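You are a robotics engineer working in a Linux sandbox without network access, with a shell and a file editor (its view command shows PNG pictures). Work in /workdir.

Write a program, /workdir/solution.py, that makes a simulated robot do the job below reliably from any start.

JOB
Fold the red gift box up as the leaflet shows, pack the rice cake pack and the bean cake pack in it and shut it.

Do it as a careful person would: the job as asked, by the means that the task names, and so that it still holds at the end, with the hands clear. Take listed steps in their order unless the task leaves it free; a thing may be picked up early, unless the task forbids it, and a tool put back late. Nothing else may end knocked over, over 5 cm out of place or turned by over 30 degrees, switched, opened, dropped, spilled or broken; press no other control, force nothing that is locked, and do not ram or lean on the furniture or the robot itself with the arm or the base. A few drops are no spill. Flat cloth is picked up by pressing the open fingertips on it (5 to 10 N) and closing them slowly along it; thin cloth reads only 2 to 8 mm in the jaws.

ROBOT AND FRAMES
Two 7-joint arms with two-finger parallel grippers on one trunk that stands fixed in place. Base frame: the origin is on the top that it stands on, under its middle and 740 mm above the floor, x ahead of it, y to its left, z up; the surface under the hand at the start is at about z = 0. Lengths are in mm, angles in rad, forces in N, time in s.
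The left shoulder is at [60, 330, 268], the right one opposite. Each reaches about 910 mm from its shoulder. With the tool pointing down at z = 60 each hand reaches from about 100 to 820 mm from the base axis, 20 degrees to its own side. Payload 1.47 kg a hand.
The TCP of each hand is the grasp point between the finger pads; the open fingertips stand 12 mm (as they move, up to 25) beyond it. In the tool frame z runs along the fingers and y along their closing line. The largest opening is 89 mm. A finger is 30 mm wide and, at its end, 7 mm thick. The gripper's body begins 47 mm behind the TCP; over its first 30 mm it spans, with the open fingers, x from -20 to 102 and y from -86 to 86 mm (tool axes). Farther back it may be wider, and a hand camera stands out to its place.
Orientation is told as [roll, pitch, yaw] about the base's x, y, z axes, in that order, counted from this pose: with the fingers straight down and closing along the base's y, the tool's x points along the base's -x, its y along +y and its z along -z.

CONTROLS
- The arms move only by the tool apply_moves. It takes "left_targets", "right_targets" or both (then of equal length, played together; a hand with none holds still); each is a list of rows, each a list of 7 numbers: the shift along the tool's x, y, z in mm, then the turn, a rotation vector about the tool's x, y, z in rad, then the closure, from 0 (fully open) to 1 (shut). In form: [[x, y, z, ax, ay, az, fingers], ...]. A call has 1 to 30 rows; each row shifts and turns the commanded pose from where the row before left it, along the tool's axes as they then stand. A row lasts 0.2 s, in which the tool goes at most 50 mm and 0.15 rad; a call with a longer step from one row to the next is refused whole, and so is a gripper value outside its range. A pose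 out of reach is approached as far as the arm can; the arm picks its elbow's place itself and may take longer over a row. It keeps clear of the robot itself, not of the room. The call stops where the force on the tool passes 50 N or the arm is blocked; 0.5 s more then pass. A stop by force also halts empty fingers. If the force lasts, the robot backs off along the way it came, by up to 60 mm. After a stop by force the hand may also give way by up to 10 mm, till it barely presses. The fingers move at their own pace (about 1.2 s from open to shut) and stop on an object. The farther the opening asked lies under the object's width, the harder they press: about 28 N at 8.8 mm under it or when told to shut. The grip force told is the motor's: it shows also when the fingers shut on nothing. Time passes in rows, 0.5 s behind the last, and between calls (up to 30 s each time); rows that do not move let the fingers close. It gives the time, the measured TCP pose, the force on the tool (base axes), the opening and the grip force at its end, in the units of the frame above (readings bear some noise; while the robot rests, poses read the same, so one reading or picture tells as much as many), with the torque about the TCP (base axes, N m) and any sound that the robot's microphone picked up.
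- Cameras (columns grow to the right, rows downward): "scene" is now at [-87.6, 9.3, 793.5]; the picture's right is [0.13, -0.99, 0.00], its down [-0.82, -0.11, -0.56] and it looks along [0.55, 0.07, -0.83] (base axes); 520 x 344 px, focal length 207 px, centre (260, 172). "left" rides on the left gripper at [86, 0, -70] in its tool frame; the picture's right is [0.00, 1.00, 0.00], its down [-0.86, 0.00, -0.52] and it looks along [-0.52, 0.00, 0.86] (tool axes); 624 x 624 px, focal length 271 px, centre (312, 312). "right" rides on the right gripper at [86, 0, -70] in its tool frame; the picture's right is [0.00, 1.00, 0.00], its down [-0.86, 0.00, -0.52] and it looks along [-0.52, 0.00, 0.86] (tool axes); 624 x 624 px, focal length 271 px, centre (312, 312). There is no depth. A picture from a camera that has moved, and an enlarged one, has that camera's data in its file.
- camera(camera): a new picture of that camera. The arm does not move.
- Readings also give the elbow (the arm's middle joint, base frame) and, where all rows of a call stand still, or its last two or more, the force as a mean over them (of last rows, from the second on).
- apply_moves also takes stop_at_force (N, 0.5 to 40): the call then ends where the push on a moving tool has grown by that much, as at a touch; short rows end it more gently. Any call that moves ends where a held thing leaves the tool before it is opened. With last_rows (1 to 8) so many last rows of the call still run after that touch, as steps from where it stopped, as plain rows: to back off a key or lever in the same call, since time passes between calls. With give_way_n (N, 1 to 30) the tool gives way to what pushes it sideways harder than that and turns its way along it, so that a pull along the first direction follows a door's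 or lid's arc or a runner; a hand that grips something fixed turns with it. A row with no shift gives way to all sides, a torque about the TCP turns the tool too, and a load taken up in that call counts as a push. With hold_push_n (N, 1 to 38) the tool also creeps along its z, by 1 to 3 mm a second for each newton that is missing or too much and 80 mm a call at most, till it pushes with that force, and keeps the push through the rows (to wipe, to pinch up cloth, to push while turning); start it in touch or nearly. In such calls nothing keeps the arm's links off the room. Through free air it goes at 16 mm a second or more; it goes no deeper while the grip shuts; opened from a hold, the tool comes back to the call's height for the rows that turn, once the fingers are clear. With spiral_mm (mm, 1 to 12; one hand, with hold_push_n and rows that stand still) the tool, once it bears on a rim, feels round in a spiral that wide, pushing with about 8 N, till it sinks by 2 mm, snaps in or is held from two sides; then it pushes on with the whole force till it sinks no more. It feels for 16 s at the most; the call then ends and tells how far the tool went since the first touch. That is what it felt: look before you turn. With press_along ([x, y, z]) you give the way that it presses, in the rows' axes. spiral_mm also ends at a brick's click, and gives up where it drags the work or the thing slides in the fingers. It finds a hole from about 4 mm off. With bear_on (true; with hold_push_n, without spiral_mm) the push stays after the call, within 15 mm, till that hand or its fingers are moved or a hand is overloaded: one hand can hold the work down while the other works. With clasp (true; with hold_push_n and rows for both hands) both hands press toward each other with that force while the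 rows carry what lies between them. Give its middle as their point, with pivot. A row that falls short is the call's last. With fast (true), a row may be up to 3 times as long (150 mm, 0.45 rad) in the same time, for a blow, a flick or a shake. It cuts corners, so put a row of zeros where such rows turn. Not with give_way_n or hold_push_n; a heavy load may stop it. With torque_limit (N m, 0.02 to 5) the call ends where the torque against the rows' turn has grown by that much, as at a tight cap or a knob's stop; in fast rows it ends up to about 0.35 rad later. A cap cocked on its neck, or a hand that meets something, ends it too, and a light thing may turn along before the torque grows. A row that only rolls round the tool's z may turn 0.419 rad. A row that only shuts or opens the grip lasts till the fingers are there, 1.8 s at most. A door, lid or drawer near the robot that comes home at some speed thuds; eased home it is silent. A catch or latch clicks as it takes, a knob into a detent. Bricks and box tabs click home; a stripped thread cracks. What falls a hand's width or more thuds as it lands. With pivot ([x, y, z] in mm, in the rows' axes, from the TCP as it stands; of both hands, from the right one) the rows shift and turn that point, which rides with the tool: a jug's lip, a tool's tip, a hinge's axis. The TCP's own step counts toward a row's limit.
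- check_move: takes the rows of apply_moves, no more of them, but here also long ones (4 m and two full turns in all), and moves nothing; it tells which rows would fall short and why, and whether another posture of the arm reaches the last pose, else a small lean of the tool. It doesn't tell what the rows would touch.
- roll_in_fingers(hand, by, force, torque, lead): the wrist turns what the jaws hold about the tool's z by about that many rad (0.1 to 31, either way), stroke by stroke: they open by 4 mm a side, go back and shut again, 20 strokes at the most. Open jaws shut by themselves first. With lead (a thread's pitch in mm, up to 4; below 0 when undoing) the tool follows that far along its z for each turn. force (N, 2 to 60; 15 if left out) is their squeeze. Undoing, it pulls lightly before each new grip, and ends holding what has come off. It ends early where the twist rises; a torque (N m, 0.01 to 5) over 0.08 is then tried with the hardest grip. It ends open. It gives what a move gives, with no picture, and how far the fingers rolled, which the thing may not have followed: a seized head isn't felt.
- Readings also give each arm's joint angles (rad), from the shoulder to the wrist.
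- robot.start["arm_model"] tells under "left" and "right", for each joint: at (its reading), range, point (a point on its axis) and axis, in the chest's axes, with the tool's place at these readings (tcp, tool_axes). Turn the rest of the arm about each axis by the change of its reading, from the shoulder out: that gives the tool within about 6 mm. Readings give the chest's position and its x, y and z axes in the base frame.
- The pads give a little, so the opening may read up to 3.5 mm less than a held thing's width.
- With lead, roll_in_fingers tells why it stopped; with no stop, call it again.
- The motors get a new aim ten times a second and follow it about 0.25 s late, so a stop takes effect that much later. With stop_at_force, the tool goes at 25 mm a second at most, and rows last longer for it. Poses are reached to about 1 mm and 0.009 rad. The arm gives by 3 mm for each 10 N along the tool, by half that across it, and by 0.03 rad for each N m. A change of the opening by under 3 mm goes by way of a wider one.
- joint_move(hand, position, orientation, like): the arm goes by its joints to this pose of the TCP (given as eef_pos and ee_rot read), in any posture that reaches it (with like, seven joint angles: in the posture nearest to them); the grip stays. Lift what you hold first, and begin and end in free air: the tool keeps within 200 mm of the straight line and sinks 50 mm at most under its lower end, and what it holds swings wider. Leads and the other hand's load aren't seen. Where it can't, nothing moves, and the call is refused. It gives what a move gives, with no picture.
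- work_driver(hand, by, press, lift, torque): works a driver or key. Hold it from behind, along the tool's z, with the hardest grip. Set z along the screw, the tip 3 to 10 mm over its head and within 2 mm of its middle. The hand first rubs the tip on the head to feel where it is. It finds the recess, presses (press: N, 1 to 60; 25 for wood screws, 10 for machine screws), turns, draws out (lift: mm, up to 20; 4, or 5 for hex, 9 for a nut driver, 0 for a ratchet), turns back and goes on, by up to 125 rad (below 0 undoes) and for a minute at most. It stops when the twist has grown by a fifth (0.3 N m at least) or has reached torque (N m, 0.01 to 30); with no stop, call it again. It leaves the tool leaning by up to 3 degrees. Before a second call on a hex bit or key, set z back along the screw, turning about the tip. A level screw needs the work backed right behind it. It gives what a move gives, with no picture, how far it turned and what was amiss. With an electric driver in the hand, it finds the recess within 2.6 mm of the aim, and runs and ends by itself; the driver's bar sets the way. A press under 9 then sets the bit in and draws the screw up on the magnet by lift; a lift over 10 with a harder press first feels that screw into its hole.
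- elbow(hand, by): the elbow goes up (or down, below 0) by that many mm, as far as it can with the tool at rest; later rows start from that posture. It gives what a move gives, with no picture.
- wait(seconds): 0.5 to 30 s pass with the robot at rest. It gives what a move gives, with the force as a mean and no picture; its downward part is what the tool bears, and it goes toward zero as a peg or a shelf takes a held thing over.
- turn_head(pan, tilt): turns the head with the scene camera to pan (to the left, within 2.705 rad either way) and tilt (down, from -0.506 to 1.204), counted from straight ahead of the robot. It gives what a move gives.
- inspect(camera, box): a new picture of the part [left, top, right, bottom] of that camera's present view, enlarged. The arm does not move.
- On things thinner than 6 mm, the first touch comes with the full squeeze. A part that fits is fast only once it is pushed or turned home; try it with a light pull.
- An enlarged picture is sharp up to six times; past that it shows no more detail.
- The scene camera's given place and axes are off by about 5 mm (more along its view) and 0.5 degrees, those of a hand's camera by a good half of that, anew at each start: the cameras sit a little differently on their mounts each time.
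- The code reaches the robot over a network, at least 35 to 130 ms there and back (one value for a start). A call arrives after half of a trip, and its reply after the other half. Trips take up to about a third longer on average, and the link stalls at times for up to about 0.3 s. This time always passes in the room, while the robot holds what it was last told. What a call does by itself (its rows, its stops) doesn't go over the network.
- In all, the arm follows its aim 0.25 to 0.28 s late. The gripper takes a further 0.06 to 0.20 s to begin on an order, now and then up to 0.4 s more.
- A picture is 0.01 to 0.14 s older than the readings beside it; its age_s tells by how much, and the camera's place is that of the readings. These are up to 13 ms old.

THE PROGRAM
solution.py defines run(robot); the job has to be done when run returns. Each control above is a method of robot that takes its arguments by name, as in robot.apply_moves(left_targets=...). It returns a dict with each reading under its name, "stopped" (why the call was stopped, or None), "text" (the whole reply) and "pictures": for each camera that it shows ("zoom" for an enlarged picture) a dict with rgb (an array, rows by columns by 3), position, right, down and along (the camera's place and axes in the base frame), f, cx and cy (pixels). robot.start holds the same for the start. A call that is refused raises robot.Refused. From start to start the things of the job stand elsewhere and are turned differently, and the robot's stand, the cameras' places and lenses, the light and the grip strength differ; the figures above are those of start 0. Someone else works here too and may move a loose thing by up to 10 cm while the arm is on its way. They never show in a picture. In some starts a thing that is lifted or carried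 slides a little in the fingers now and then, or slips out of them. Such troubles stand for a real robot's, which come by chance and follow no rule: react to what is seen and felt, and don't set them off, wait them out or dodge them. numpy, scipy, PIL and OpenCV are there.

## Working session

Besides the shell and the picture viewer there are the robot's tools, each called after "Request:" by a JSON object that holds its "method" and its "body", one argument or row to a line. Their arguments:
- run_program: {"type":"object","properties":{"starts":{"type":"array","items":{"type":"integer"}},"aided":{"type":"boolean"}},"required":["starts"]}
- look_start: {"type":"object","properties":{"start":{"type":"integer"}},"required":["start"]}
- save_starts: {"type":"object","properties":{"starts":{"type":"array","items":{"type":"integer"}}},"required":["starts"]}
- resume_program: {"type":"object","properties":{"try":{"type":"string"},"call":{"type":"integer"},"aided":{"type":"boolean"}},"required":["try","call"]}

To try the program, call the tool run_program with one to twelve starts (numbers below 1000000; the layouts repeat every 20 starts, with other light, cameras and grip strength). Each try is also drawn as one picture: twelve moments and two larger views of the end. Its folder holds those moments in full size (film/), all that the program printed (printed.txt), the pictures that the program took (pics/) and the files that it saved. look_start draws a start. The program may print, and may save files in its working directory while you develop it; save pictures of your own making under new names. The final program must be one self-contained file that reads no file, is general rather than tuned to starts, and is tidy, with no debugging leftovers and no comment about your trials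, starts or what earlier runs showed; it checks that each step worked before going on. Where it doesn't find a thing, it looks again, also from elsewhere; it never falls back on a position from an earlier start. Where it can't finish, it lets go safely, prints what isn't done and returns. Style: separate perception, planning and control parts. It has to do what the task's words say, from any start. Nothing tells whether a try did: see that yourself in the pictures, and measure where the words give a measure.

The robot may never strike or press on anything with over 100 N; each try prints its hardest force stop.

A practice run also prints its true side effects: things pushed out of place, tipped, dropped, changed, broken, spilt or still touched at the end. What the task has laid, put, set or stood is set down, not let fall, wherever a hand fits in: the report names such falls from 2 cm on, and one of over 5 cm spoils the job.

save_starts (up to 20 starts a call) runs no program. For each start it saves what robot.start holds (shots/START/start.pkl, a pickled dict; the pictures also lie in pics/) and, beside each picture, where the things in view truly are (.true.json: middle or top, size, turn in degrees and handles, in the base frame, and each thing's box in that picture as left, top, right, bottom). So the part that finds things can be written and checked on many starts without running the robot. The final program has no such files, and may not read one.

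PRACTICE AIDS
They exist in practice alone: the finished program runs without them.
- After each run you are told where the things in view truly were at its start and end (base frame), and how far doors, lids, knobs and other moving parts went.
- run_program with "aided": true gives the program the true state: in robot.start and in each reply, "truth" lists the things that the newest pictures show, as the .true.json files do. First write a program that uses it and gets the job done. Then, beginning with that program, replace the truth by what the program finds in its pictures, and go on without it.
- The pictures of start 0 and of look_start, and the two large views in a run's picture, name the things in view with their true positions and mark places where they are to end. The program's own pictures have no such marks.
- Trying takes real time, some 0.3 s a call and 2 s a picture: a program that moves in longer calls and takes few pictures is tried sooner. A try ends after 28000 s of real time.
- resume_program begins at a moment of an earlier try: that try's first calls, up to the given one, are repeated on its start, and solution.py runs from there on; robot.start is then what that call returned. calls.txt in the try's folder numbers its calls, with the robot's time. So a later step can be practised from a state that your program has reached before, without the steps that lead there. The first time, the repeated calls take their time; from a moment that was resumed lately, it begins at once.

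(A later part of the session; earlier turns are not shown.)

```bash
cd /workdir && ls -la . src runs && cat build.py && cat lg
```

```text
.:
total 80
drwxr-xr-x  9 agent agent  4096 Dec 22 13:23 .
drwxr-xr-x 22 root  root   4096 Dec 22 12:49 ..
-rwxr-xr-x  1 agent agent   602 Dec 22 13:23 build.py
drwxr-xr-x  2 agent agent  4096 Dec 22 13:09 exp
-rwxr-xr-x  1 agent agent   131 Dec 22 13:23 lg
-rw-r--r--  1 agent agent   644 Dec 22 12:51 mont.py
drwxr-xr-x  2 agent agent  4096 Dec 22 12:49 pics
drwxr-xr-x 15 agent agent  4096 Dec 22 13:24 runs
drwxr-xr-x 21 agent agent  4096 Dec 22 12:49 shots
-rw-r--r--  1 agent agent 22459 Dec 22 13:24 solution.py
drwxr-xr-x  2 agent agent  4096 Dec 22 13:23 src
drwxr-xr-x  3 agent agent  4096 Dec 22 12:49 start0
-rw-r--r--  1 agent agent   622 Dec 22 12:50 summ.py
drwxr-xr-x  2 agent agent  4096 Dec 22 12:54 v

runs:
total 60
drwxr-xr-x 15 agent agent 4096 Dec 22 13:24 .
drwxr-xr-x  9 agent agent 4096 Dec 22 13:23 ..
drwxr-xr-x  4 agent agent 4096 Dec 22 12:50 002_start0
drwxr-xr-x  4 agent agent 4096 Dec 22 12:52 003_start0
drwxr-xr-x  4 agent agent 4096 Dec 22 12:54 004_start0
drwxr-xr-x  4 agent agent 4096 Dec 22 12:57 005_start0
drwxr-xr-x  4 agent agent 4096 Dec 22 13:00 006_start0
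drwxr-xr-x  4 agent agent 4096 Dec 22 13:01 007_start0
drwxr-xr-x  4 agent agent 4096 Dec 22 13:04 008_start0
drwxr-xr-x  4 agent agent 4096 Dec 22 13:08 009_start0
drwxr-xr-x  4 agent agent 4096 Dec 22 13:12 010_start0
drwxr-xr-x  4 agent agent 4096 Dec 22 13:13 011_start0
drwxr-xr-x  4 agent agent 4096 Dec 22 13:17 012_start0
drwxr-xr-x  4 agent agent 4096 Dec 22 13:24 013_start0
drwxr-xr-x  4 agent agent 4096 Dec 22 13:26 014_start19

src:
total 36
drwxr-xr-x 2 agent agent 4096 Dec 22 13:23 .
drwxr-xr-x 9 agent agent 4096 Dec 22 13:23 ..
-rw-r--r-- 1 agent agent 2151 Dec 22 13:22 10_geometry.py
-rw-r--r-- 1 agent agent 2858 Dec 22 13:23 20_box.py
-rw-r--r-- 1 agent agent 3622 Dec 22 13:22 40_arm.py
-rw-r--r-- 1 agent agent 3052 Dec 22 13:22 60_control.py
-rw-r--r-- 1 agent agent 5204 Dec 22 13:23 70_job.py
-rw-r--r-- 1 agent agent 3579 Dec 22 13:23 dev.py
#!/usr/bin/env python3
import sys,glob,pickle,textwrap
s=''.join(open(f).read() for f in sorted(glob.glob('/workdir/src/[0-8]*.py')))
if len(sys.argv)>1:
    d=open('/workdir/src/dev.py').read().replace('MAKE_EYES','TruthEyes(spy)' if sys.argv[1]=='dev' else 'Eyes(spy)')
    s+=d+'ARM_MODEL='+repr(pickle.load(open('/workdir/shots/0/start.pkl','rb'))['arm_model'])+'\n'
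    s+='def body(spy,arms,eyes,job):\n'+textwrap.indent(textwrap.dedent(sys.argv[2]).strip('\n'),'    ')+'\n'
else: s+=open('/workdir/src/90_run.py').read()
compile(s,'solution.py','exec')
open('/workdir/solution.py','w').write(s)
#!/bin/bash
# lg [grep-pattern]: log of the newest run
d=$(ls -d /workdir/runs/* | tail -1); echo $d; grep -E "${1:-.}" $d/log.txt
```

```bash
cd /workdir && cat src/10_geometry.py src/20_box.py src/40_arm.py
```

```text
"""Folds the red gift box as its leaflet shows, packs the two cakes and shuts it.

Card springs back by almost half of a fold, so each panel is bent past its place until it
stands there by itself. One hand holds the box down while the other folds.

Lengths are in mm, angles in degrees, forces in N. The box's frame has its origin under the
middle of the floor, u towards the double front wall, v to the left of that, z up.
"""
import cv2
import numpy as np
from scipy import ndimage
from scipy.optimize import least_squares
from scipy.spatial.transform import Rotation

# ======================================================================================
# Geometry
# ======================================================================================

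HANDS = ("left", "right")
UP = np.array([0.0, 0.0, 1.0])


class Unfinished(Exception):
    """A step of the job did not work."""


def vec(*parts):
    return np.array(parts, float)


def unit(v):
    return v / np.linalg.norm(v, axis=-1, keepdims=True)


def sin(degrees):
    return np.sin(np.radians(degrees))


def cos(degrees):
    return np.cos(np.radians(degrees))


def wrap(degrees, period=360.0):
    return (degrees + period / 2) % period - period / 2


def heading(degrees):
    return vec(cos(degrees), sin(degrees), 0)


def bearing(v):
    return np.degrees(np.arctan2(v[1], v[0]))


def turn(axis, degrees):
    return cv2.Rodrigues(unit(np.asarray(axis, float)) * np.radians(degrees))[0]


def steps(first, last, most):
    """Even steps of at most `most` from just after `first` up to `last`."""
    return np.linspace(first, last, int(np.ceil(abs(last - first) / most)) + 1)[1:]


class Frame:
    """A place and a heading on the table."""

    def __init__(self, x, y, yaw):
        self.origin, self.yaw = vec(x, y, 0), float(yaw)
        self.axes = turn(UP, yaw)

    def world(self, points):
        return self.origin + np.asarray(points, float) @ self.axes.T

    def local(self, points):
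        return (np.asarray(points, float) - self.origin) @ self.axes

    def shifted(self, u, v, yaw=0.0):
        return Frame(*self.world([u, v, 0])[:2], self.yaw + yaw)


# ======================================================================================
# The box
# ======================================================================================

CARD = 3.0
HALF_LENGTH, HALF_WIDTH, WALL = 64.0, 86.3, 61.0
EAR_HINGE = 60.5
U, V = vec(1, 0, 0), vec(0, 1, 0)


class Panel:
    """A stiff piece of the blank, as it lies flat. `out` points from its crease to its free edge."""

    def __init__(self, parent, hinge, out, outline):
        self.parent, self.hinge, self.out = parent, vec(*hinge, CARD / 2), vec(*out, 0)
        self.outline = np.array(outline, float)
        self.length = float(np.max((self.outline - self.hinge[:2]) @ self.out[:2]))

    def mirrored(self):
        return Panel(self.parent.replace("left", "right"), self.hinge[:2] * (1, -1),
                     self.out[:2] * (1, -1), self.outline[::-1] * (1, -1))

    def outside(self, angle, distance):
        """The point of the outer face at `distance` from the crease, when folded by `angle`."""
        along, normal = cos(angle) * self.out + sin(angle) * UP, sin(angle) * self.out - cos(angle) * UP
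        return self.hinge + distance * along + CARD / 2 * normal


def both_halves(half):
    return half + [(u, -v) for u, v in reversed(half)]


PANELS = {
    "floor": Panel("", (0, 0), (1, 0), both_halves([(64, 86.3), (-64, 86.3)])),
    "front wall": Panel("floor", (64, 0), (1, 0), both_halves([(125.4, 87.5), (64, 87.5)])),
    "wall top": Panel("front wall", (125.4, 0), (1, 0), both_halves([(132.4, 83.3), (125.4, 83.3)])),
    "inner wall": Panel("wall top", (132.4, 0), (1, 0), both_halves(
        [(189.8, 29), (192.8, 32), (192.8, 62.3), (189.8, 65.3), (189.8, 80.2), (132.4, 83.3)])),
    "back wall": Panel("floor", (-64, 0), (-1, 0), both_halves([(-64, 86.2), (-125, 86.2)])),
    "lid": Panel("back wall", (-125, 0), (-1, 0), both_halves([(-125, 82), (-243.5, 82)])),
    "flap": Panel("lid", (-243.5, 0), (-1, 0), both_halves([(-243.5, 77), (-296, 65)])),
    "left side": Panel("floor", (0, 86.3), (0, 1), [(60.5, 86.3), (60.5, 146.8), (-60.5, 146.8), (-60.5, 86.3)]),
    "left front ear": Panel("left side", (60.5, 117), (1, 0),
                            [(60.5, 89.4), (120, 89.4), (120, 134.8), (100, 144.8), (60.5, 144.8)]),
    "left back ear": Panel("left side", (-60.5, 117), (-1, 0),
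                           [(-60.5, 144.8), (-100.5, 144.8), (-120.5, 134.8), (-120.5, 89.4), (-60.5, 89.4)]),
    "left wing": Panel("lid", (-203, 82), (0, 1), [(-132, 82), (-134.5, 93), (-144, 105), (-153.5, 113.5),
                                                   (-170, 124), (-190, 134.3), (-216.5, 134.3), (-237, 82)]),
}
PANELS.update({name.replace("left", "right"): panel.mirrored() for name, panel in PANELS.items() if "left" in name})
SIGN = {"left": 1, "right": -1}
OTHER = {"left": "right", "right": "left"}


# ======================================================================================
# Planning: the arms
# ======================================================================================

WIDE = 89.0
SHOULDERS = {"left": vec(60, 330, 267), "right": vec(60, -330, 267)}


def finger_reach(opening):
    """How far the fingertips stand beyond the TCP; they swing on links."""
    return np.sqrt(55.0 ** 2 - (opening / 2 - 9) ** 2) - 29.9


class Pose:
    """The TCP's place, the tool's axes and the opening of one hand."""

    def __init__(self, place, axes, opening):
        self.place, self.axes, self.opening = np.asarray(place, float), axes, float(opening)

    def moved(self, shift):
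        return Pose(self.place + shift, self.axes, self.opening)

    def opened(self, opening):
        return Pose(self.place, self.axes, opening)

    def tip(self, towards=None):
        """The middle between the fingertips, or the pad's edge on the side `towards`."""
        side = 0 if towards is None else np.sign(self.axes[:, 1] @ towards)
        return self.place + self.axes @ vec(0, side * self.opening / 2, finger_reach(self.opening))


def hand_pose(frame, tip, camera, opening=0.0, lean=(0, 0), pad=None):
    """The pose that has the fingertips at `tip`, all given in `frame`.

    camera: the bearing of the hand's camera from the fingers. lean: how far the hand leans
    towards u and v. pad: the side of the finger whose pad's edge is meant, if not the middle.
    """
    axes = turn(UP, camera) @ np.diag([1.0, -1.0, -1.0])
    amount = np.hypot(lean[0], lean[1])
    if amount > 0:
        axes = turn(vec(-lean[1], lean[0], 0), amount) @ axes
    pose = Pose(np.zeros(3), frame.axes @ axes, opening)
    return pose.moved(frame.world(tip) - pose.tip(None if pad is None else frame.axes @ pad))


class ArmModel:
    """Forward and inverse kinematics of one arm."""

    def __init__(self, model, chest):
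        self.rest = np.array(model["at"])
        self.limits = np.array(model["range"]).T
        self.points = np.array(model["point"] + [model["tcp"]]) + chest
        self.joint_axes = unit(np.array(model["axis"]))
        self.tool_axes = np.array(model["tool_axes"]).T

    def forward(self, angles):
        """The places of the seven joints and the TCP, and the tool's axes."""
        rotation, places = np.eye(3), [self.points[0]]
        for i, change in enumerate(angles - self.rest):
            rotation = rotation @ cv2.Rodrigues(self.joint_axes[i] * change)[0]
            places.append(places[-1] + rotation @ (self.points[i + 1] - self.points[i]))
        return np.array(places), rotation @ self.tool_axes

    def posture(self, pose, swing, near):
        """Joint angles for `pose`, with the elbow swung `swing` to the left of upright."""
        line = unit(pose.place - 247 * pose.axes[:, 2] - self.points[0])
        left = unit(np.cross(UP, line))
        wanted = cos(swing) * np.cross(line, left) + sin(swing) * left

        def misses(angles):
            places, axes = self.forward(angles)
            elbow = places[3] - places[0]
            return np.concatenate([places[7] - pose.place, 200 * (axes - pose.axes).ravel(),
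                                   30 * (unit(elbow - (elbow @ line) * line) - wanted), 0.5 * (angles - near)[:6]])

        low, high = self.limits[0] + 0.05, self.limits[1] - 0.05
        seeds = [np.clip(np.append(near[:6], roll), low + 0.01, high - 0.01) for roll in (-1.5, 1.5)]
        return min((least_squares(misses, seed, bounds=(low, high), max_nfev=60) for seed in seeds),
                   key=lambda fit: fit.cost).x
```

```bash
cd /workdir && cat src/60_control.py src/70_job.py src/dev.py
```

```text
# ======================================================================================
# Control
# ======================================================================================

class Arms:
    """Drives both hands through absolute poses and keeps the newest readings."""

    def __init__(self, robot):
        self.robot, self.reading = robot, robot.start
        chest = np.array(robot.start["chest position"])
        self.models = {hand: ArmModel(robot.start["arm_model"][hand], chest) for hand in HANDS}
        self.aim = {hand: self.pose(hand) for hand in HANDS}
        self.clicked = False

    def pose(self, hand):
        axes = Rotation.from_euler("xyz", self.reading[hand + "_ee_rot"]).as_matrix() @ np.diag([-1.0, 1.0, -1.0])
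        return Pose(self.reading[hand + "_eef_pos"], axes, np.clip(self.reading[hand + "_opening"], 0, WIDE))

    def force(self, hand):
        return np.array(self.reading[hand + "_contact_force"])

    def joints(self, hand):
        return np.array(self.reading[hand + "_joint angles"])

    def note(self, reading):
        self.reading = reading
        self.clicked |= "click" in reading["text"]

    def wait(self, seconds):
        self.note(self.robot.wait(seconds=seconds))

    def move(self, hand, *poses, stride=40.0, twist=0.14):
        """Goes through the poses on straight lines, by at most stride and twist a row."""
        rows, aim = [], self.aim[hand]
        for pose in poses:
            shift = pose.place - aim.place
            swing = Rotation.from_matrix(aim.axes.T @ pose.axes).as_rotvec()
            count = max(1, int(np.ceil(max(np.linalg.norm(shift) / stride, np.linalg.norm(swing) / twist))))
            for i in range(count):
                axes = aim.axes @ Rotation.from_rotvec(swing * i / count).as_matrix()
                rows.append([*(axes.T @ shift / count), *(swing / count), 1 - pose.opening / WIDE])
            aim = pose
        for first in range(0, len(rows), 30):
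            self.note(self.robot.apply_moves(**{hand + "_targets": np.array(rows[first:first + 30]).tolist()}))
            if self.reading["stopped"] or "out of reach" in self.reading["text"]:
                self.aim = {each: self.pose(each).opened(self.aim[each].opening) for each in HANDS}
                raise Unfinished(f"the {hand} hand did not get through: {self.reading['stopped'] or 'out of reach'}")
        self.aim[hand] = aim

    def grip(self, hand, opening):
        self.move(hand, self.aim[hand].opened(opening))

    def swing_to(self, hand, pose, swing):
        """Goes to a pose in free air by the joints, which also sets the elbow's place."""
        angles = self.models[hand].posture(pose, swing, self.joints(hand))
        rotation = Rotation.from_matrix(pose.axes @ np.diag([-1.0, 1.0, -1.0])).as_euler("xyz")
        self.note(self.robot.joint_move(hand=hand, position=pose.place.tolist(),
                                        orientation=rotation.tolist(), like=angles.tolist()))
        self.aim[hand] = pose.opened(self.aim[hand].opening)


# ======================================================================================
# The job
# ======================================================================================

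CLEAR = 130.0
SWING = {"left": 35.0, "right": 0.0}


class Job:
    def __init__(self, arms, eyes):
        self.arms, self.eyes = arms, eyes
        self.box = None

    # ---- moves that several steps share

    def rise(self, hand, height=CLEAR):
        aim = self.arms.aim[hand]
        if aim.tip()[2] < height - 1:
            self.arms.move(hand, aim.moved((height - aim.tip()[2]) * UP))

    def hover(self, hand, pose, height=CLEAR, swing=None):
        self.rise(hand, height)
        above = pose.moved(max(0.0, height - pose.tip()[2]) * UP)
        self.arms.swing_to(hand, above, SWING[hand] if swing is None else swing)
        if abs(self.arms.aim[hand].opening - pose.opening) > 1:
            self.arms.grip(hand, pose.opening)

    def hold_down(self, hand, u, v, camera, lean=(0, 0), opening=0.0, depth=10.0, swing=None):
        def at(z):
            return hand_pose(self.box, (u, v, z), camera, opening, lean)
        self.hover(hand, at(CARD), swing=swing)
        self.arms.move(hand, at(CARD + 10))
        self.arms.move(hand, at(CARD - depth), stride=4)

    def prise_up(self, hand, panel, camera, angle=50.0, length=None, lean=5.0):
        arms, out = self.arms, self.box.axes @ panel.out
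        length = length or panel.length
        edge = panel.hinge * (1, 1, 0) + length * panel.out

        def at(gap, z):
            return hand_pose(self.box, edge + gap * panel.out + z * UP, camera, WIDE, lean * panel.out, panel.out)
        arms.move(hand, at(7, 10))
        arms.move(hand, at(7, -0.7), at(1, -0.7), stride=4)
        for gap in np.arange(-2, -11, -2.0):
            arms.move(hand, at(gap, -0.7))
            if arms.force(hand) @ out > 7:
                break
        start = arms.aim[hand]
        arms.move(hand, *[start.moved(length * ((cos(a) - 1) * out + sin(a) * UP)) for a in [2, *steps(0, angle, 5)]])

    def fold_up(self, hand, name, camera, most, seconds):
        arms, panel = self.arms, PANELS[name]

        def at(tip, opening=WIDE, lean=5.0):
            return hand_pose(self.box, tip, camera, opening, lean * panel.out, panel.out)

        def pushing(angle):
            share = np.clip((angle - 60) / 60, 0, 1)
            tip = panel.outside(angle, panel.length) - 12 * UP if angle < 90 else panel.outside(angle, panel.length - 12)
            return at(tip, WIDE - 60 * share, 5 + 15 * share)
        self.hover(hand, pushing(15))
        self.prise_up(hand, panel, camera)
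        away = self.box.axes @ panel.out
        arms.move(hand, arms.aim[hand].moved(30 * away), pushing(18).moved(6 * away), stride=12)
        arms.move(hand, *[pushing(a) for a in steps(10, most, 10)])
        arms.wait(seconds)
        arms.move(hand, *[pushing(a) for a in steps(most, 120, 15)], pushing(120).moved(60 * away + 10 * UP), stride=15)

    def fold_ear(self, hand, end, gap, seconds):
        """end: 1 for the front ear, -1 for the back ear."""
        side = SIGN[hand]

        def at(beyond, inside, z=36.0):
            tip = (end * (EAR_HINGE + beyond + 15), side * (HALF_WIDTH - inside), z)
            return hand_pose(self.box, tip, 0, gap + 1.5, pad=-side * V)
        self.rise(hand, 80)
        self.arms.move(hand, at(22, -38, 80), at(22, -38))
        self.arms.move(hand, at(22, 5), at(14, gap), at(-46, gap), stride=10)
        self.arms.wait(seconds)
        self.arms.move(hand, at(18, gap), stride=12)
        self.rise(hand, 80)

    def hold_floor(self, hand):
        side = SIGN[hand]
        self.hold_down(hand, 0, side * 52, side * 75, lean=(0, side * 10), swing=15)

    def stand_by(self, hand):
        side = SIGN[hand]
        self.hover(hand, hand_pose(self.box, (40, side * 150, 0), 0, self.arms.aim[hand].opening), 200)

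    # ---- the steps

    def clear_hands(self):
        for hand in HANDS:
            self.rise(hand, 330)
        self.hover("right", hand_pose(self.box, (100, -300, 0), 0), 350)

    def slide(self, *frames):
        arms = self.arms
        self.hold_down("left", 0, 0, 0, opening=WIDE, depth=4)
        arms.move("left", *[hand_pose(frame, (0, 0, CARD - 4), 0, WIDE) for frame in frames], stride=8, twist=0.04)
        self.rise("left")

    def fold_sides(self):
        self.stand_by("left")
        self.hover("right", hand_pose(self.box, (0, -70, 0), -75), 330)
        self.hold_floor("right")
        self.box = self.eyes.find_box()
        self.fold_up("left", "left side", 0, 140, 4)
        self.stand_by("left")
        self.stand_by("right")
        self.hold_floor("left")
        self.box = self.eyes.find_box()
        self.fold_up("right", "right side", 0, 140, 4)

    def fold_ears(self):
        self.box = self.eyes.find_box()
        for end in (1, -1):
            self.fold_ear("right", end, 22, 2)
        self.stand_by("right")
        self.stand_by("left")
        self.hold_floor("right")
        self.box = self.eyes.find_box()
        for end in (1, -1):
            self.fold_ear("left", end, 16, 2)
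        self.stand_by("left")
        self.rise("right")


# ---------------- dev harness
import pickle
np.set_printoptions(suppress=True,linewidth=200,precision=1)
NM={'left side':'sR','right side':'sL','left front ear':'feR','right front ear':'feL','left back ear':'beR','right back ear':'beL','front wall':'fw','wall top':'wt','inner wall':'iw','back wall':'bw','lid':'lid','left lid wing':'wR','right lid wing':'wL','lid flap':'fl'}
class Spy:
    def __init__(s,robot):
        s.r=robot; s.n=0; s.T={}; s.last={}; s.Refused=robot.Refused; s.log=open('log.txt','w'); s.pics=[]
        s.start=robot.start; s.take(robot.start)
        if 'arm_model' not in s.start or 'left_eef_pos' not in s.start:
            s.start=dict(s.wait(seconds=.5)); s.start['arm_model']=ARM_MODEL
    def take(s,r):
        for t in r.get('truth') or []: s.T[t['name']]=t
    def state(s):
        d={NM[n[13:]]:int(round(t['now'])) for n,t in s.T.items() if n[13:] in NM}
        b=s.T.get('red gift box')
        if b: d['box']='%d,%d,%d,y%d,t%d'%(*b['centre'],b['yaw']-90,b['tilt'])
        return d
    def say(s,*a): print(*a,file=s.log,flush=True)
    def __getattr__(s,name):
        def f(**kw):
            import sys
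            r=getattr(s.r,name)(**kw); s.n+=1; s.take(r)
            fr=sys._getframe(1); st=[]
            while fr and fr.f_code.co_name!='run':
                st.append(fr.f_code.co_name); fr=fr.f_back
            st=[x for x in st if x not in('move','wait','grip','swing_to','<listcomp>')]
            h=kw.get('hand') or ('left' if 'left_targets' in kw else 'right' if 'right_targets' in kw else s.__dict__.get('h','left')); s.h=h
            d=s.state(); ch=' '.join(f'{k}={v}' for k,v in d.items() if s.last.get(k,0)!=v); s.last=d
            if 'time' in r:
                ex=[l[:230] for l in r['text'].split('\n') if not l.startswith(('time','left_','right_','chest','head','left joints','right joints'))]
                s.say(s.n,'%.0f'%r['time'],st[0] if st else '',h[0].upper(),'%d,%d,%d'%tuple(np.round(r[h+'_eef_pos'])),'w%.0f'%r[h+'_opening'],'F%d,%d,%d'%tuple(np.round(r[h+'_contact_force'])),ch,*ex)
            else:
                s.say(s.n,name,kw.get('camera'),ch)
                for p in r['pictures'].values():
                    q=dict(p); q['rgb']=cv2.imencode('.jpg',p['rgb'],[1,97,cv2.IMWRITE_JPEG_SAMPLING_FACTOR,cv2.IMWRITE_JPEG_SAMPLING_FACTOR_444])[1]
                    with open('pics.pkl','ab') as o: pickle.dump(dict(n=s.n,cam=kw.get('camera'),pic=q,truth=dict(s.T),stack=st,reading=s.__dict__.get('rd')),o)
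            if 'time' in r: s.rd={k:v for k,v in r.items() if k not in('pictures','truth','text')}
            return r
        return f
class TruthEyes:
    def __init__(s,spy): s.spy=spy
    def find_box(s,*a,**k):
        b=s.spy.T['red gift box']; return Frame(b['centre'][0],b['centre'][1],wrap(b['yaw']-90))
def snap(spy,size=130):
    c=spy.camera(camera='scene')['pictures']['scene'] if 'sc' not in spy.__dict__ else spy.sc
    spy.sc=c; d=np.array(spy.T['red gift box']['centre'])+[0,0,30]-c['position']; z=d@c['along']
    x,y=c['cx']+c['f']*(d@c['right'])/z,c['cy']+c['f']*(d@c['down'])/z
    spy.inspect(camera='scene',box=[int(x-size/2),int(y-size/3),int(x+size/2),int(y+size/3)])
def run(robot):
    spy=Spy(robot); arms=Arms(spy); eyes=MAKE_EYES; job=Job(arms,eyes); job.box=TruthEyes(spy).find_box() if spy.T else None
    for h in HANDS:
        if arms.aim[h].opening>87: arms.aim[h].opening=WIDE
    try:
        body(spy,arms,eyes,job)
    except (Unfinished,robot.Refused) as e:
        print('FAILED',e); spy.say('FAILED',e)
    print(spy.n,spy.state())
```

View /workdir/start0/pics/000_scene.png

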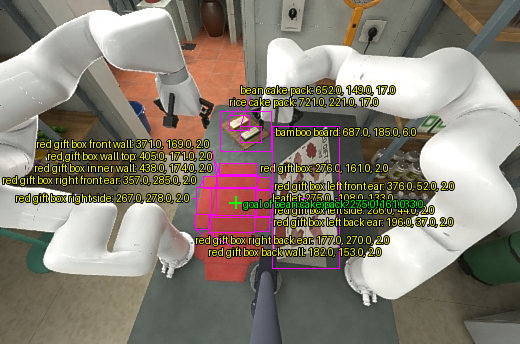

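```bash
cd /workdir && ls v runs/014_start19 runs/014_start19/* | head -70; cat summ.py; cat shots/19/*.true.json | head -c 3000; ls shots/19 shots/19/*
```

```text
runs/014_start19/calls.txt
runs/014_start19/film.png
runs/014_start19/log.txt
runs/014_start19/printed.txt
runs/014_start19/solution.py

runs/014_start19:
calls.txt
film
film.png
log.txt
pics
printed.txt
solution.py

runs/014_start19/film:
00_0s.png
01_7s.png
02_14s.png
03_19s.png
04_24s.png
05_31s.png
06_31s.png
07_36s.png
08_41s.png
09_46s.png
10_52s.png
11_52s.png

runs/014_start19/pics:
000_left.json
000_left.png
000_right.json
000_right.png
000_scene.json
000_scene.png

v:
blank.png
leaf.png
m.png
import json,glob,os,pickle
for s in sorted(int(x) for x in os.listdir('shots')):
    T={}
    for c in ['scene','left','right']:
        for t in json.load(open(f'shots/{s}/pics/000_{c}.true.json'))['things']: T[t['name']]=t
    d=pickle.load(open(f'shots/{s}/start.pkl','rb'))
    print('==',s,d['left_eef_pos'],d['right_eef_pos'],d['chest position'],d['pictures']['scene']['position'],d['head pan, tilt'], d['arm_model']['left']['point'][0])
    for n,t in T.items():
        if 'moves' in t and 'lid' not in n and s>0: continue
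        print('   ',n,{k:v for k,v in t.items() if k not in('name','box','tilt','moves')})
shots/19/start.pkl

shots/19:
pics
start.pkl

shots/19/pics:
000_left.json
000_left.png
000_left.true.json
000_right.json
000_right.png
000_right.true.json
000_scene.json
000_scene.png
000_scene.true.jsoncat: 'shots/19/*.true.json': No such file or directory
```

View /workdir/v/leaf.png

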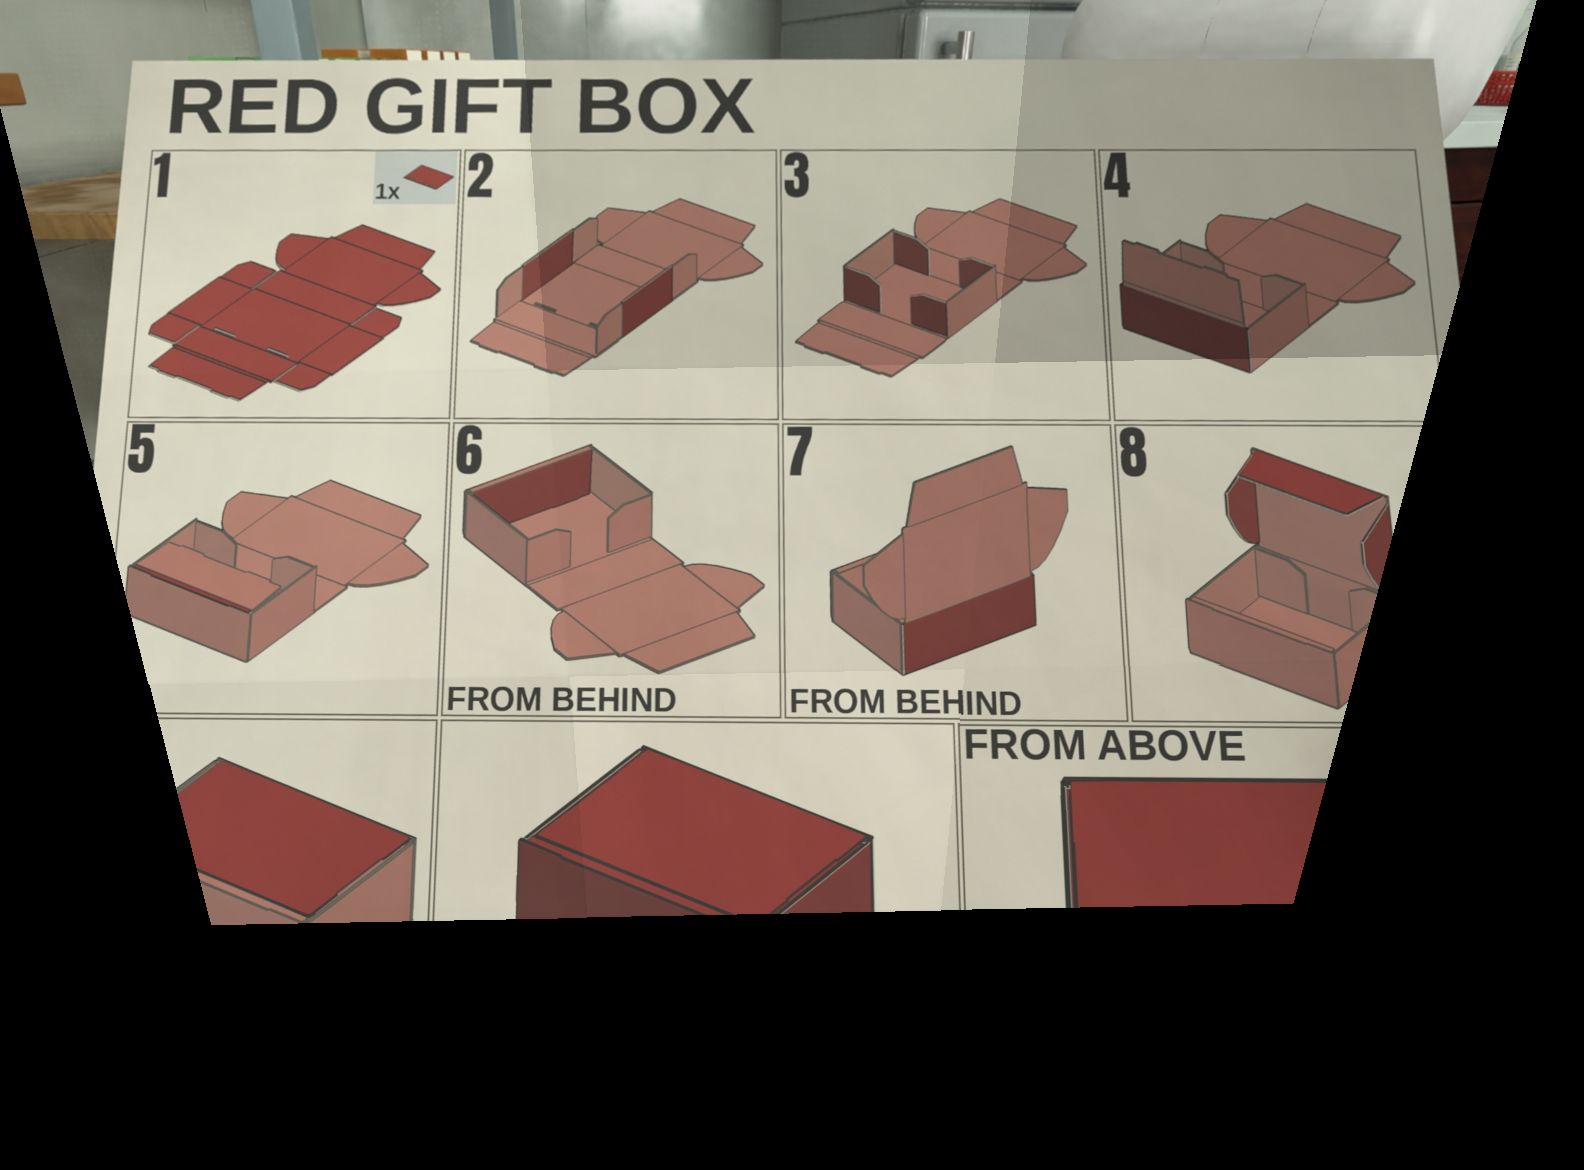

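```bash
cd /workdir && cat > lay.py <<'E'
import json,os,pickle,numpy as np
def things(s):
    T={}
    for c in ['scene','left','right']:
        for t in json.load(open(f'shots/{s}/pics/000_{c}.true.json'))['things']: T[t['name']]=t
    return T
if __name__=='__main__':
  for s in sorted(int(x) for x in os.listdir('shots')):
    T=things(s); b=T['red gift box']; l=T['leaflet']; bo=T.get('bamboo board',{})
    f=lambda t:'(%d,%d,%d)'%(t['centre'][0],t['centre'][1],t['yaw']) if t else '-'
    print(s,'box (%d,%d,%d)'%(b['centre'][0],b['centre'][1],b['yaw']-90),'leaf',f(l),'board',f(bo),'rice',f(T.get('rice cake pack')),'bean',f(T.get('bean cake pack')),[n for n in T if 'gift' not in n and n not in('leaflet','bamboo board','rice cake pack','bean cake pack')])
E
python3 lay.py; python3 -c "
from lay import *
for n,t in things(0).items(): print(t)" | cut -c1-330
```

```text
0 box (276,161,5) leaf (275,-108,-179) board (687,185,136) rice (721,221,136) bean (652,149,136) []
1 box (294,168,5) leaf (283,-90,-174) board (672,249,-56) rice (631,221,-56) bean (713,277,-56) []
2 box (395,160,-15) leaf (344,-107,-179) board - rice (736,85,-31) bean (788,171,-31) []
3 box (313,171,10) leaf (285,-113,178) board - rice (748,109,42) bean (680,183,42) []
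{'name': 'red gift box', 'centre': [276.0, 161.0, 2.0], 'size': [173.0, 128.0, 3.0], 'yaw': 95.0, 'tilt': 0, 'foot_top_z': [0.0, 3.0], 'box': [375, 0, 587, 117]}
{'name': 'rice cake pack', 'centre': [721.0, 221.0, 17.0], 'size': [100.0, 48.0, 18.0], 'yaw': 136.0, 'tilt': 0, 'foot_top_z': [8.0, 26.0], 'box': [401, 368, 472, 415]}
{'name': 'red gift box inside', 'top': [275.0, 161.0, 3.0], 'size': [146.0, 91.0], 'yaw': 95.0}
{'name': 'bean cake pack', 'centre': [652.0, 149.0, 17.0], 'size': [100.0, 48.0, 18.0], 'yaw': 136.0, 'tilt': 0, 'foot_top_z': [8.0, 26.0], 'box': [363, 330, 437, 389]}
{'name': 'red gift box left front ear', 'centre': [376.0, 52.0, 2.0], 'handles': [[397.0, 65.0, 2.0]], 'moves': 'turns', 'axis': [0.08, -1.0, 0.0], 'pivot': [346.0, 48.0, 2.0], 'now': -0.0, 'shut_open': [90.0, 0.0], 'box': [317, 113, 373, 183]}
{'name': 'leaflet', 'centre': [275.0, -108.0, 133.0], 'size': [420.0, 193.0, 265.0], 'yaw': -179.0, 'tilt': 0, 'foot_top_z': [0.0, 265.0], 'box': [0, 0, 291, 398]}
{'name': 'red gift box inner wall', 'centre': [438.0, 174.0, 2.0], 'handles': [[460.0, 176.0, 2.0]], 'moves': 'turns', 'axis': [0.08, -1.0, 0.0], 'pivot': [408.0, 172.0, 2.0], 'now': -0.0, 'shut_open': [90.0, 0.0], 'box': [376, 177, 530, 243]}
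{'name': 'red gift box wall top', 'centre': [405.0, 171.0, 2.0], 'moves': 'turns', 'axis': [0.08, -1.0, 0.0], 'pivot': [401.0, 171.0, 2.0], 'now': -0.0, 'shut_open': [90.0, 0.0], 'box': [376, 171, 532, 190]}
{'name': 'red gift box front wall', 'centre': [371.0, 169.0, 2.0], 'moves': 'turns', 'axis': [0.08, -1.0, 0.0], 'pivot': [340.0, 166.0, 2.0], 'now': -0.0, 'shut_open': [90.0, 0.0], 'box': [372, 99, 557, 185]}
{'name': 'red gift box left side', 'centre': [286.0, 44.0, 2.0], 'moves': 'turns', 'axis': [-1.0, -0.08, 0.0], 'pivot': [283.0, 75.0, 2.0], 'now': -0.0, 'shut_open': [90.0, 0.0], 'box': [308, 0, 381, 120]}
{'name': 'red gift box right front ear', 'centre': [357.0, 285.0, 2.0], 'handles': [[380.0, 282.0, 2.0]], 'moves': 'turns', 'axis': [0.08, -1.0, 0.0], 'pivot': [327.0, 283.0, 2.0], 'now': -0.0, 'shut_open': [90.0, 0.0], 'box': [538, 89, 622, 165]}
{'name': 'red gift box right side', 'centre': [267.0, 278.0, 2.0], 'moves': 'turns', 'axis': [1.0, 0.08, 0.0], 'pivot': [269.0, 247.0, 2.0], 'now': -0.0, 'shut_open': [90.0, 0.0], 'box': [558, 0, 624, 96]}
{'name': 'red gift box left back ear', 'centre': [196.0, 37.0, 2.0], 'handles': [[173.0, 47.0, 2.0]], 'moves': 'turns', 'axis': [-0.08, 1.0, 0.0], 'pivot': [225.0, 39.0, 2.0], 'now': 0.0, 'shut_open': [90.0, 0.0]}
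{'name': 'bamboo board', 'centre': [687.0, 185.0, 6.0], 'size': [170.0, 220.0, 12.0], 'yaw': 136.0, 'tilt': 0, 'foot_top_z': [0.0, 12.0], 'box': [331, 296, 498, 429]}
{'name': 'red gift box right back ear', 'centre': [177.0, 270.0, 2.0], 'handles': [[155.0, 264.0, 2.0]], 'moves': 'turns', 'axis': [-0.08, 1.0, 0.0], 'pivot': [206.0, 273.0, 2.0], 'now': 0.0, 'shut_open': [90.0, 0.0]}
{'name': 'red gift box back wall', 'centre': [182.0, 153.0, 2.0], 'moves': 'turns', 'axis': [-0.08, 1.0, 0.0], 'pivot': [212.0, 156.0, 2.0], 'now': -0.0, 'shut_open': [90.0, 0.0]}Traceback (most recent call last):
  File "/workdir/lay.py", line 9, in <module>
    T=things(s); b=T['red gift box']; l=T['leaflet']; bo=T.get('bamboo board',{})
                                        ~^^^^^^^^^^^
KeyError: 'leaflet'
```

```bash
cd /workdir && sed -i "s/l=T\['leaflet'\]/l=T.get('leaflet')/" lay.py && python3 lay.py && ./build.py dev "
job.clear_hands()
job.fold_sides()
snap(spy)
job.fold_ears()
snap(spy)
"
```

```text
0 box (276,161,5) leaf (275,-108,-179) board (687,185,136) rice (721,221,136) bean (652,149,136) []
1 box (294,168,5) leaf (283,-90,-174) board (672,249,-56) rice (631,221,-56) bean (713,277,-56) []
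2 box (395,160,-15) leaf (344,-107,-179) board - rice (736,85,-31) bean (788,171,-31) []
3 box (313,171,10) leaf (285,-113,178) board - rice (748,109,42) bean (680,183,42) []
4 box (272,161,-15) leaf - board (667,95,170) rice (676,144,170) bean (658,46,170) []
5 box (302,169,17) leaf (309,-106,-165) board - rice (665,109,-27) bean (710,199,-27) []
6 box (426,239,23) leaf (371,-128,172) board - rice (820,59,12) bean (800,157,12) []
7 box (320,163,3) leaf (310,-87,-178) board - rice (624,51,-79) bean (722,69,-79) []
8 box (408,145,9) leaf (365,-127,-173) board - rice (788,95,-113) bean (880,56,-113) []
9 box (316,162,6) leaf (313,-99,-175) board (705,173,180) rice (705,223,180) bean (705,123,180) []
10 box (384,172,-11) leaf (360,-83,-180) board - rice (783,119,1) bean (781,219,1) []
11 box (304,176,13) leaf (283,-121,174) board (664,85,135) rice (699,120,135) bean (628,50,135) ['racket charging dock']
12 box (319,161,-20) leaf - board - rice (735,50,152) bean (688,-38,152) []
14 box (429,-56,-37) leaf (222,-256,133) board - rice (738,-263,-141) bean (801,-340,-141) []
15 box (362,175,0) leaf (344,-85,176) board - rice (830,100,131) bean (755,34,131) []
16 box (293,151,-8) leaf (315,-101,178) board (640,96,3) rice (643,46,3) bean (638,146,3) []
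17 box (277,158,-5) leaf (280,-108,173) board - rice (741,249,128) bean (662,187,128) []
18 box (299,174,-3) leaf (308,-97,-178) board (686,91,138) rice (720,128,138) bean (653,54,138) ['racket charging dock']
19 box (472,248,2) leaf (367,-73,-173) board (744,-21,154) rice (766,24,154) bean (722,-65,154) []
```

Request:
{"method": "run_program", "body": {
  "starts": [19],
  "aided": true
}}

```text
start 19: the program ran to its end; ended at 13 s after 7 calls; force stops 0; side effects: none; picture: runs/015_start19/film.png
truly, at the start (base frame, mm): red gift box middle [472.0, 248.0, 2.0], turned 92.0 degrees; rice cake pack middle [766.0, 24.0, 17.0], turned 154.0 degrees; red gift box inside top [470.0, 248.0, 3.0], turned 92.0 degrees; bean cake pack middle [722.0, -65.0, 17.0], turned 154.0 degrees; leaflet middle [367.0, -73.0, 133.0], turned -173.0 degrees; bamboo board middle [744.0, -21.0, 6.0], turned 154.0 degrees; red gift box right back ear middle [378.0, 362.0, 2.0], turned to 0.0 degrees (shut 90.0, open 0.0); red gift box right side middle [468.0, 365.0, 2.0], turned to -0.0 degrees (shut 90.0, open 0.0); red gift box back wall middle [377.0, 245.0, 2.0], turned to -0.0 degrees (shut 90.0, open 0.0); red gift box right lid wing middle [282.0, 346.0, 2.0], turned to 0.0 degrees (shut 90.0, open 0.0); red gift box right front ear middle [559.0, 367.0, 2.0], turned to -0.0 degrees (shut 90.0, open 0.0); red gift box left front ear middle [565.0, 133.0, 2.0], turned to -0.0 degrees (shut 90.0, open 0.0); red gift box lid middle [288.0, 242.0, 2.0], turned to -0.0 degrees (shut 90.0, open 0.0); red gift box front wall middle [567.0, 250.0, 2.0], turned to -0.0 degrees (shut 90.0, open 0.0); red gift box left side middle [475.0, 130.0, 2.0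], turned to -0.0 degrees (shut 90.0, open 0.0); red gift box wall top middle [600.0, 251.0, 2.0], turned to 0.0 degrees (shut 90.0, open 0.0)
truly, at the end (base frame, mm): red gift box middle [472.0, 248.0, 2.0], turned 92.0 degrees; rice cake pack middle [766.0, 24.0, 17.0], turned 154.0 degrees; red gift box inside top [470.0, 248.0, 3.0], turned 92.0 degrees; bean cake pack middle [722.0, -65.0, 17.0], turned 154.0 degrees; red gift box right side middle [468.0, 365.0, 2.0], turned to -0.0 degrees (shut 90.0, open 0.0); red gift box right front ear middle [559.0, 367.0, 2.0], turned to -0.0 degrees (shut 90.0, open 0.0); red gift box right back ear middle [378.0, 362.0, 2.0], turned to 0.0 degrees (shut 90.0, open 0.0); red gift box front wall middle [567.0, 250.0, 2.0], turned to -0.0 degrees (shut 90.0, open 0.0); red gift box wall top middle [600.0, 251.0, 2.0], turned to 0.0 degrees (shut 90.0, open 0.0); red gift box inner wall middle [634.0, 252.0, 2.0], turned to 0.0 degrees (shut 90.0, open 0.0); red gift box back wall middle [377.0, 245.0, 2.0], turned to -0.0 degrees (shut 90.0, open 0.0); red gift box right lid wing middle [282.0, 346.0, 2.0], turned to 0.0 degrees (shut 90.0, open 0.0); red gift box lid middle [288.0, 242.0, 2.0], turned to -0.0 degrees (shut 90.0, open 0.0); red gift box left side middle [475.0, 130.0, 2.0], turned to -0.0 degrees (shut 90.0, open 0.0); red gift box left front ear middle [565.0, 133.0, 2.0], turned to -0.0 degrees (shut 90.0, open 0.0); leaflet middle [367.0, -73.0, 133.0], turned -173.0 degrees
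truly, parts that move: red gift box right back ear turns from 90 (shut) to 0 (open) degrees: 0 at the start, 0 to 0 on the way, 0 at the end; red gift box right side turns from 90 (shut) to 0 (open) degrees: -0 at the start, -0 to -0 on the way, -0 at the end; red gift box back wall turns from 90 (shut) to 0 (open) degrees: -0 at the start, -0 to -0 on the way, -0 at the end; red gift box right lid wing turns from 90 (shut) to 0 (open) degrees: 0 at the start, 0 to 0 on the way, 0 at the end; red gift box right front ear turns from 90 (shut) to 0 (open) degrees: -0 at the start, -0 to -0 on the way, -0 at the end; red gift box left front ear turns from 90 (shut) to 0 (open) degrees: -0 at the start, -0 to -0 on the way, -0 at the end; red gift box lid turns from 90 (shut) to 0 (open) degrees: -0 at the start, -0 to -0 on the way, -0 at the end; red gift box front wall turns from 90 (shut) to 0 (open) degrees: -0 at the start, -0 to -0 on the way, -0 at the end
FAILED it found no way there; nothing moved
6 {'beL': 0, 'sL': 0, 'bw': 0, 'wL': 0, 'feL': 0, 'feR': 0, 'lid': 0, 'fw': 0, 'sR': 0, 'wt': 0, 'beR': 0, 'iw': 0, 'box': '472,248,2,y2,t0'}
```

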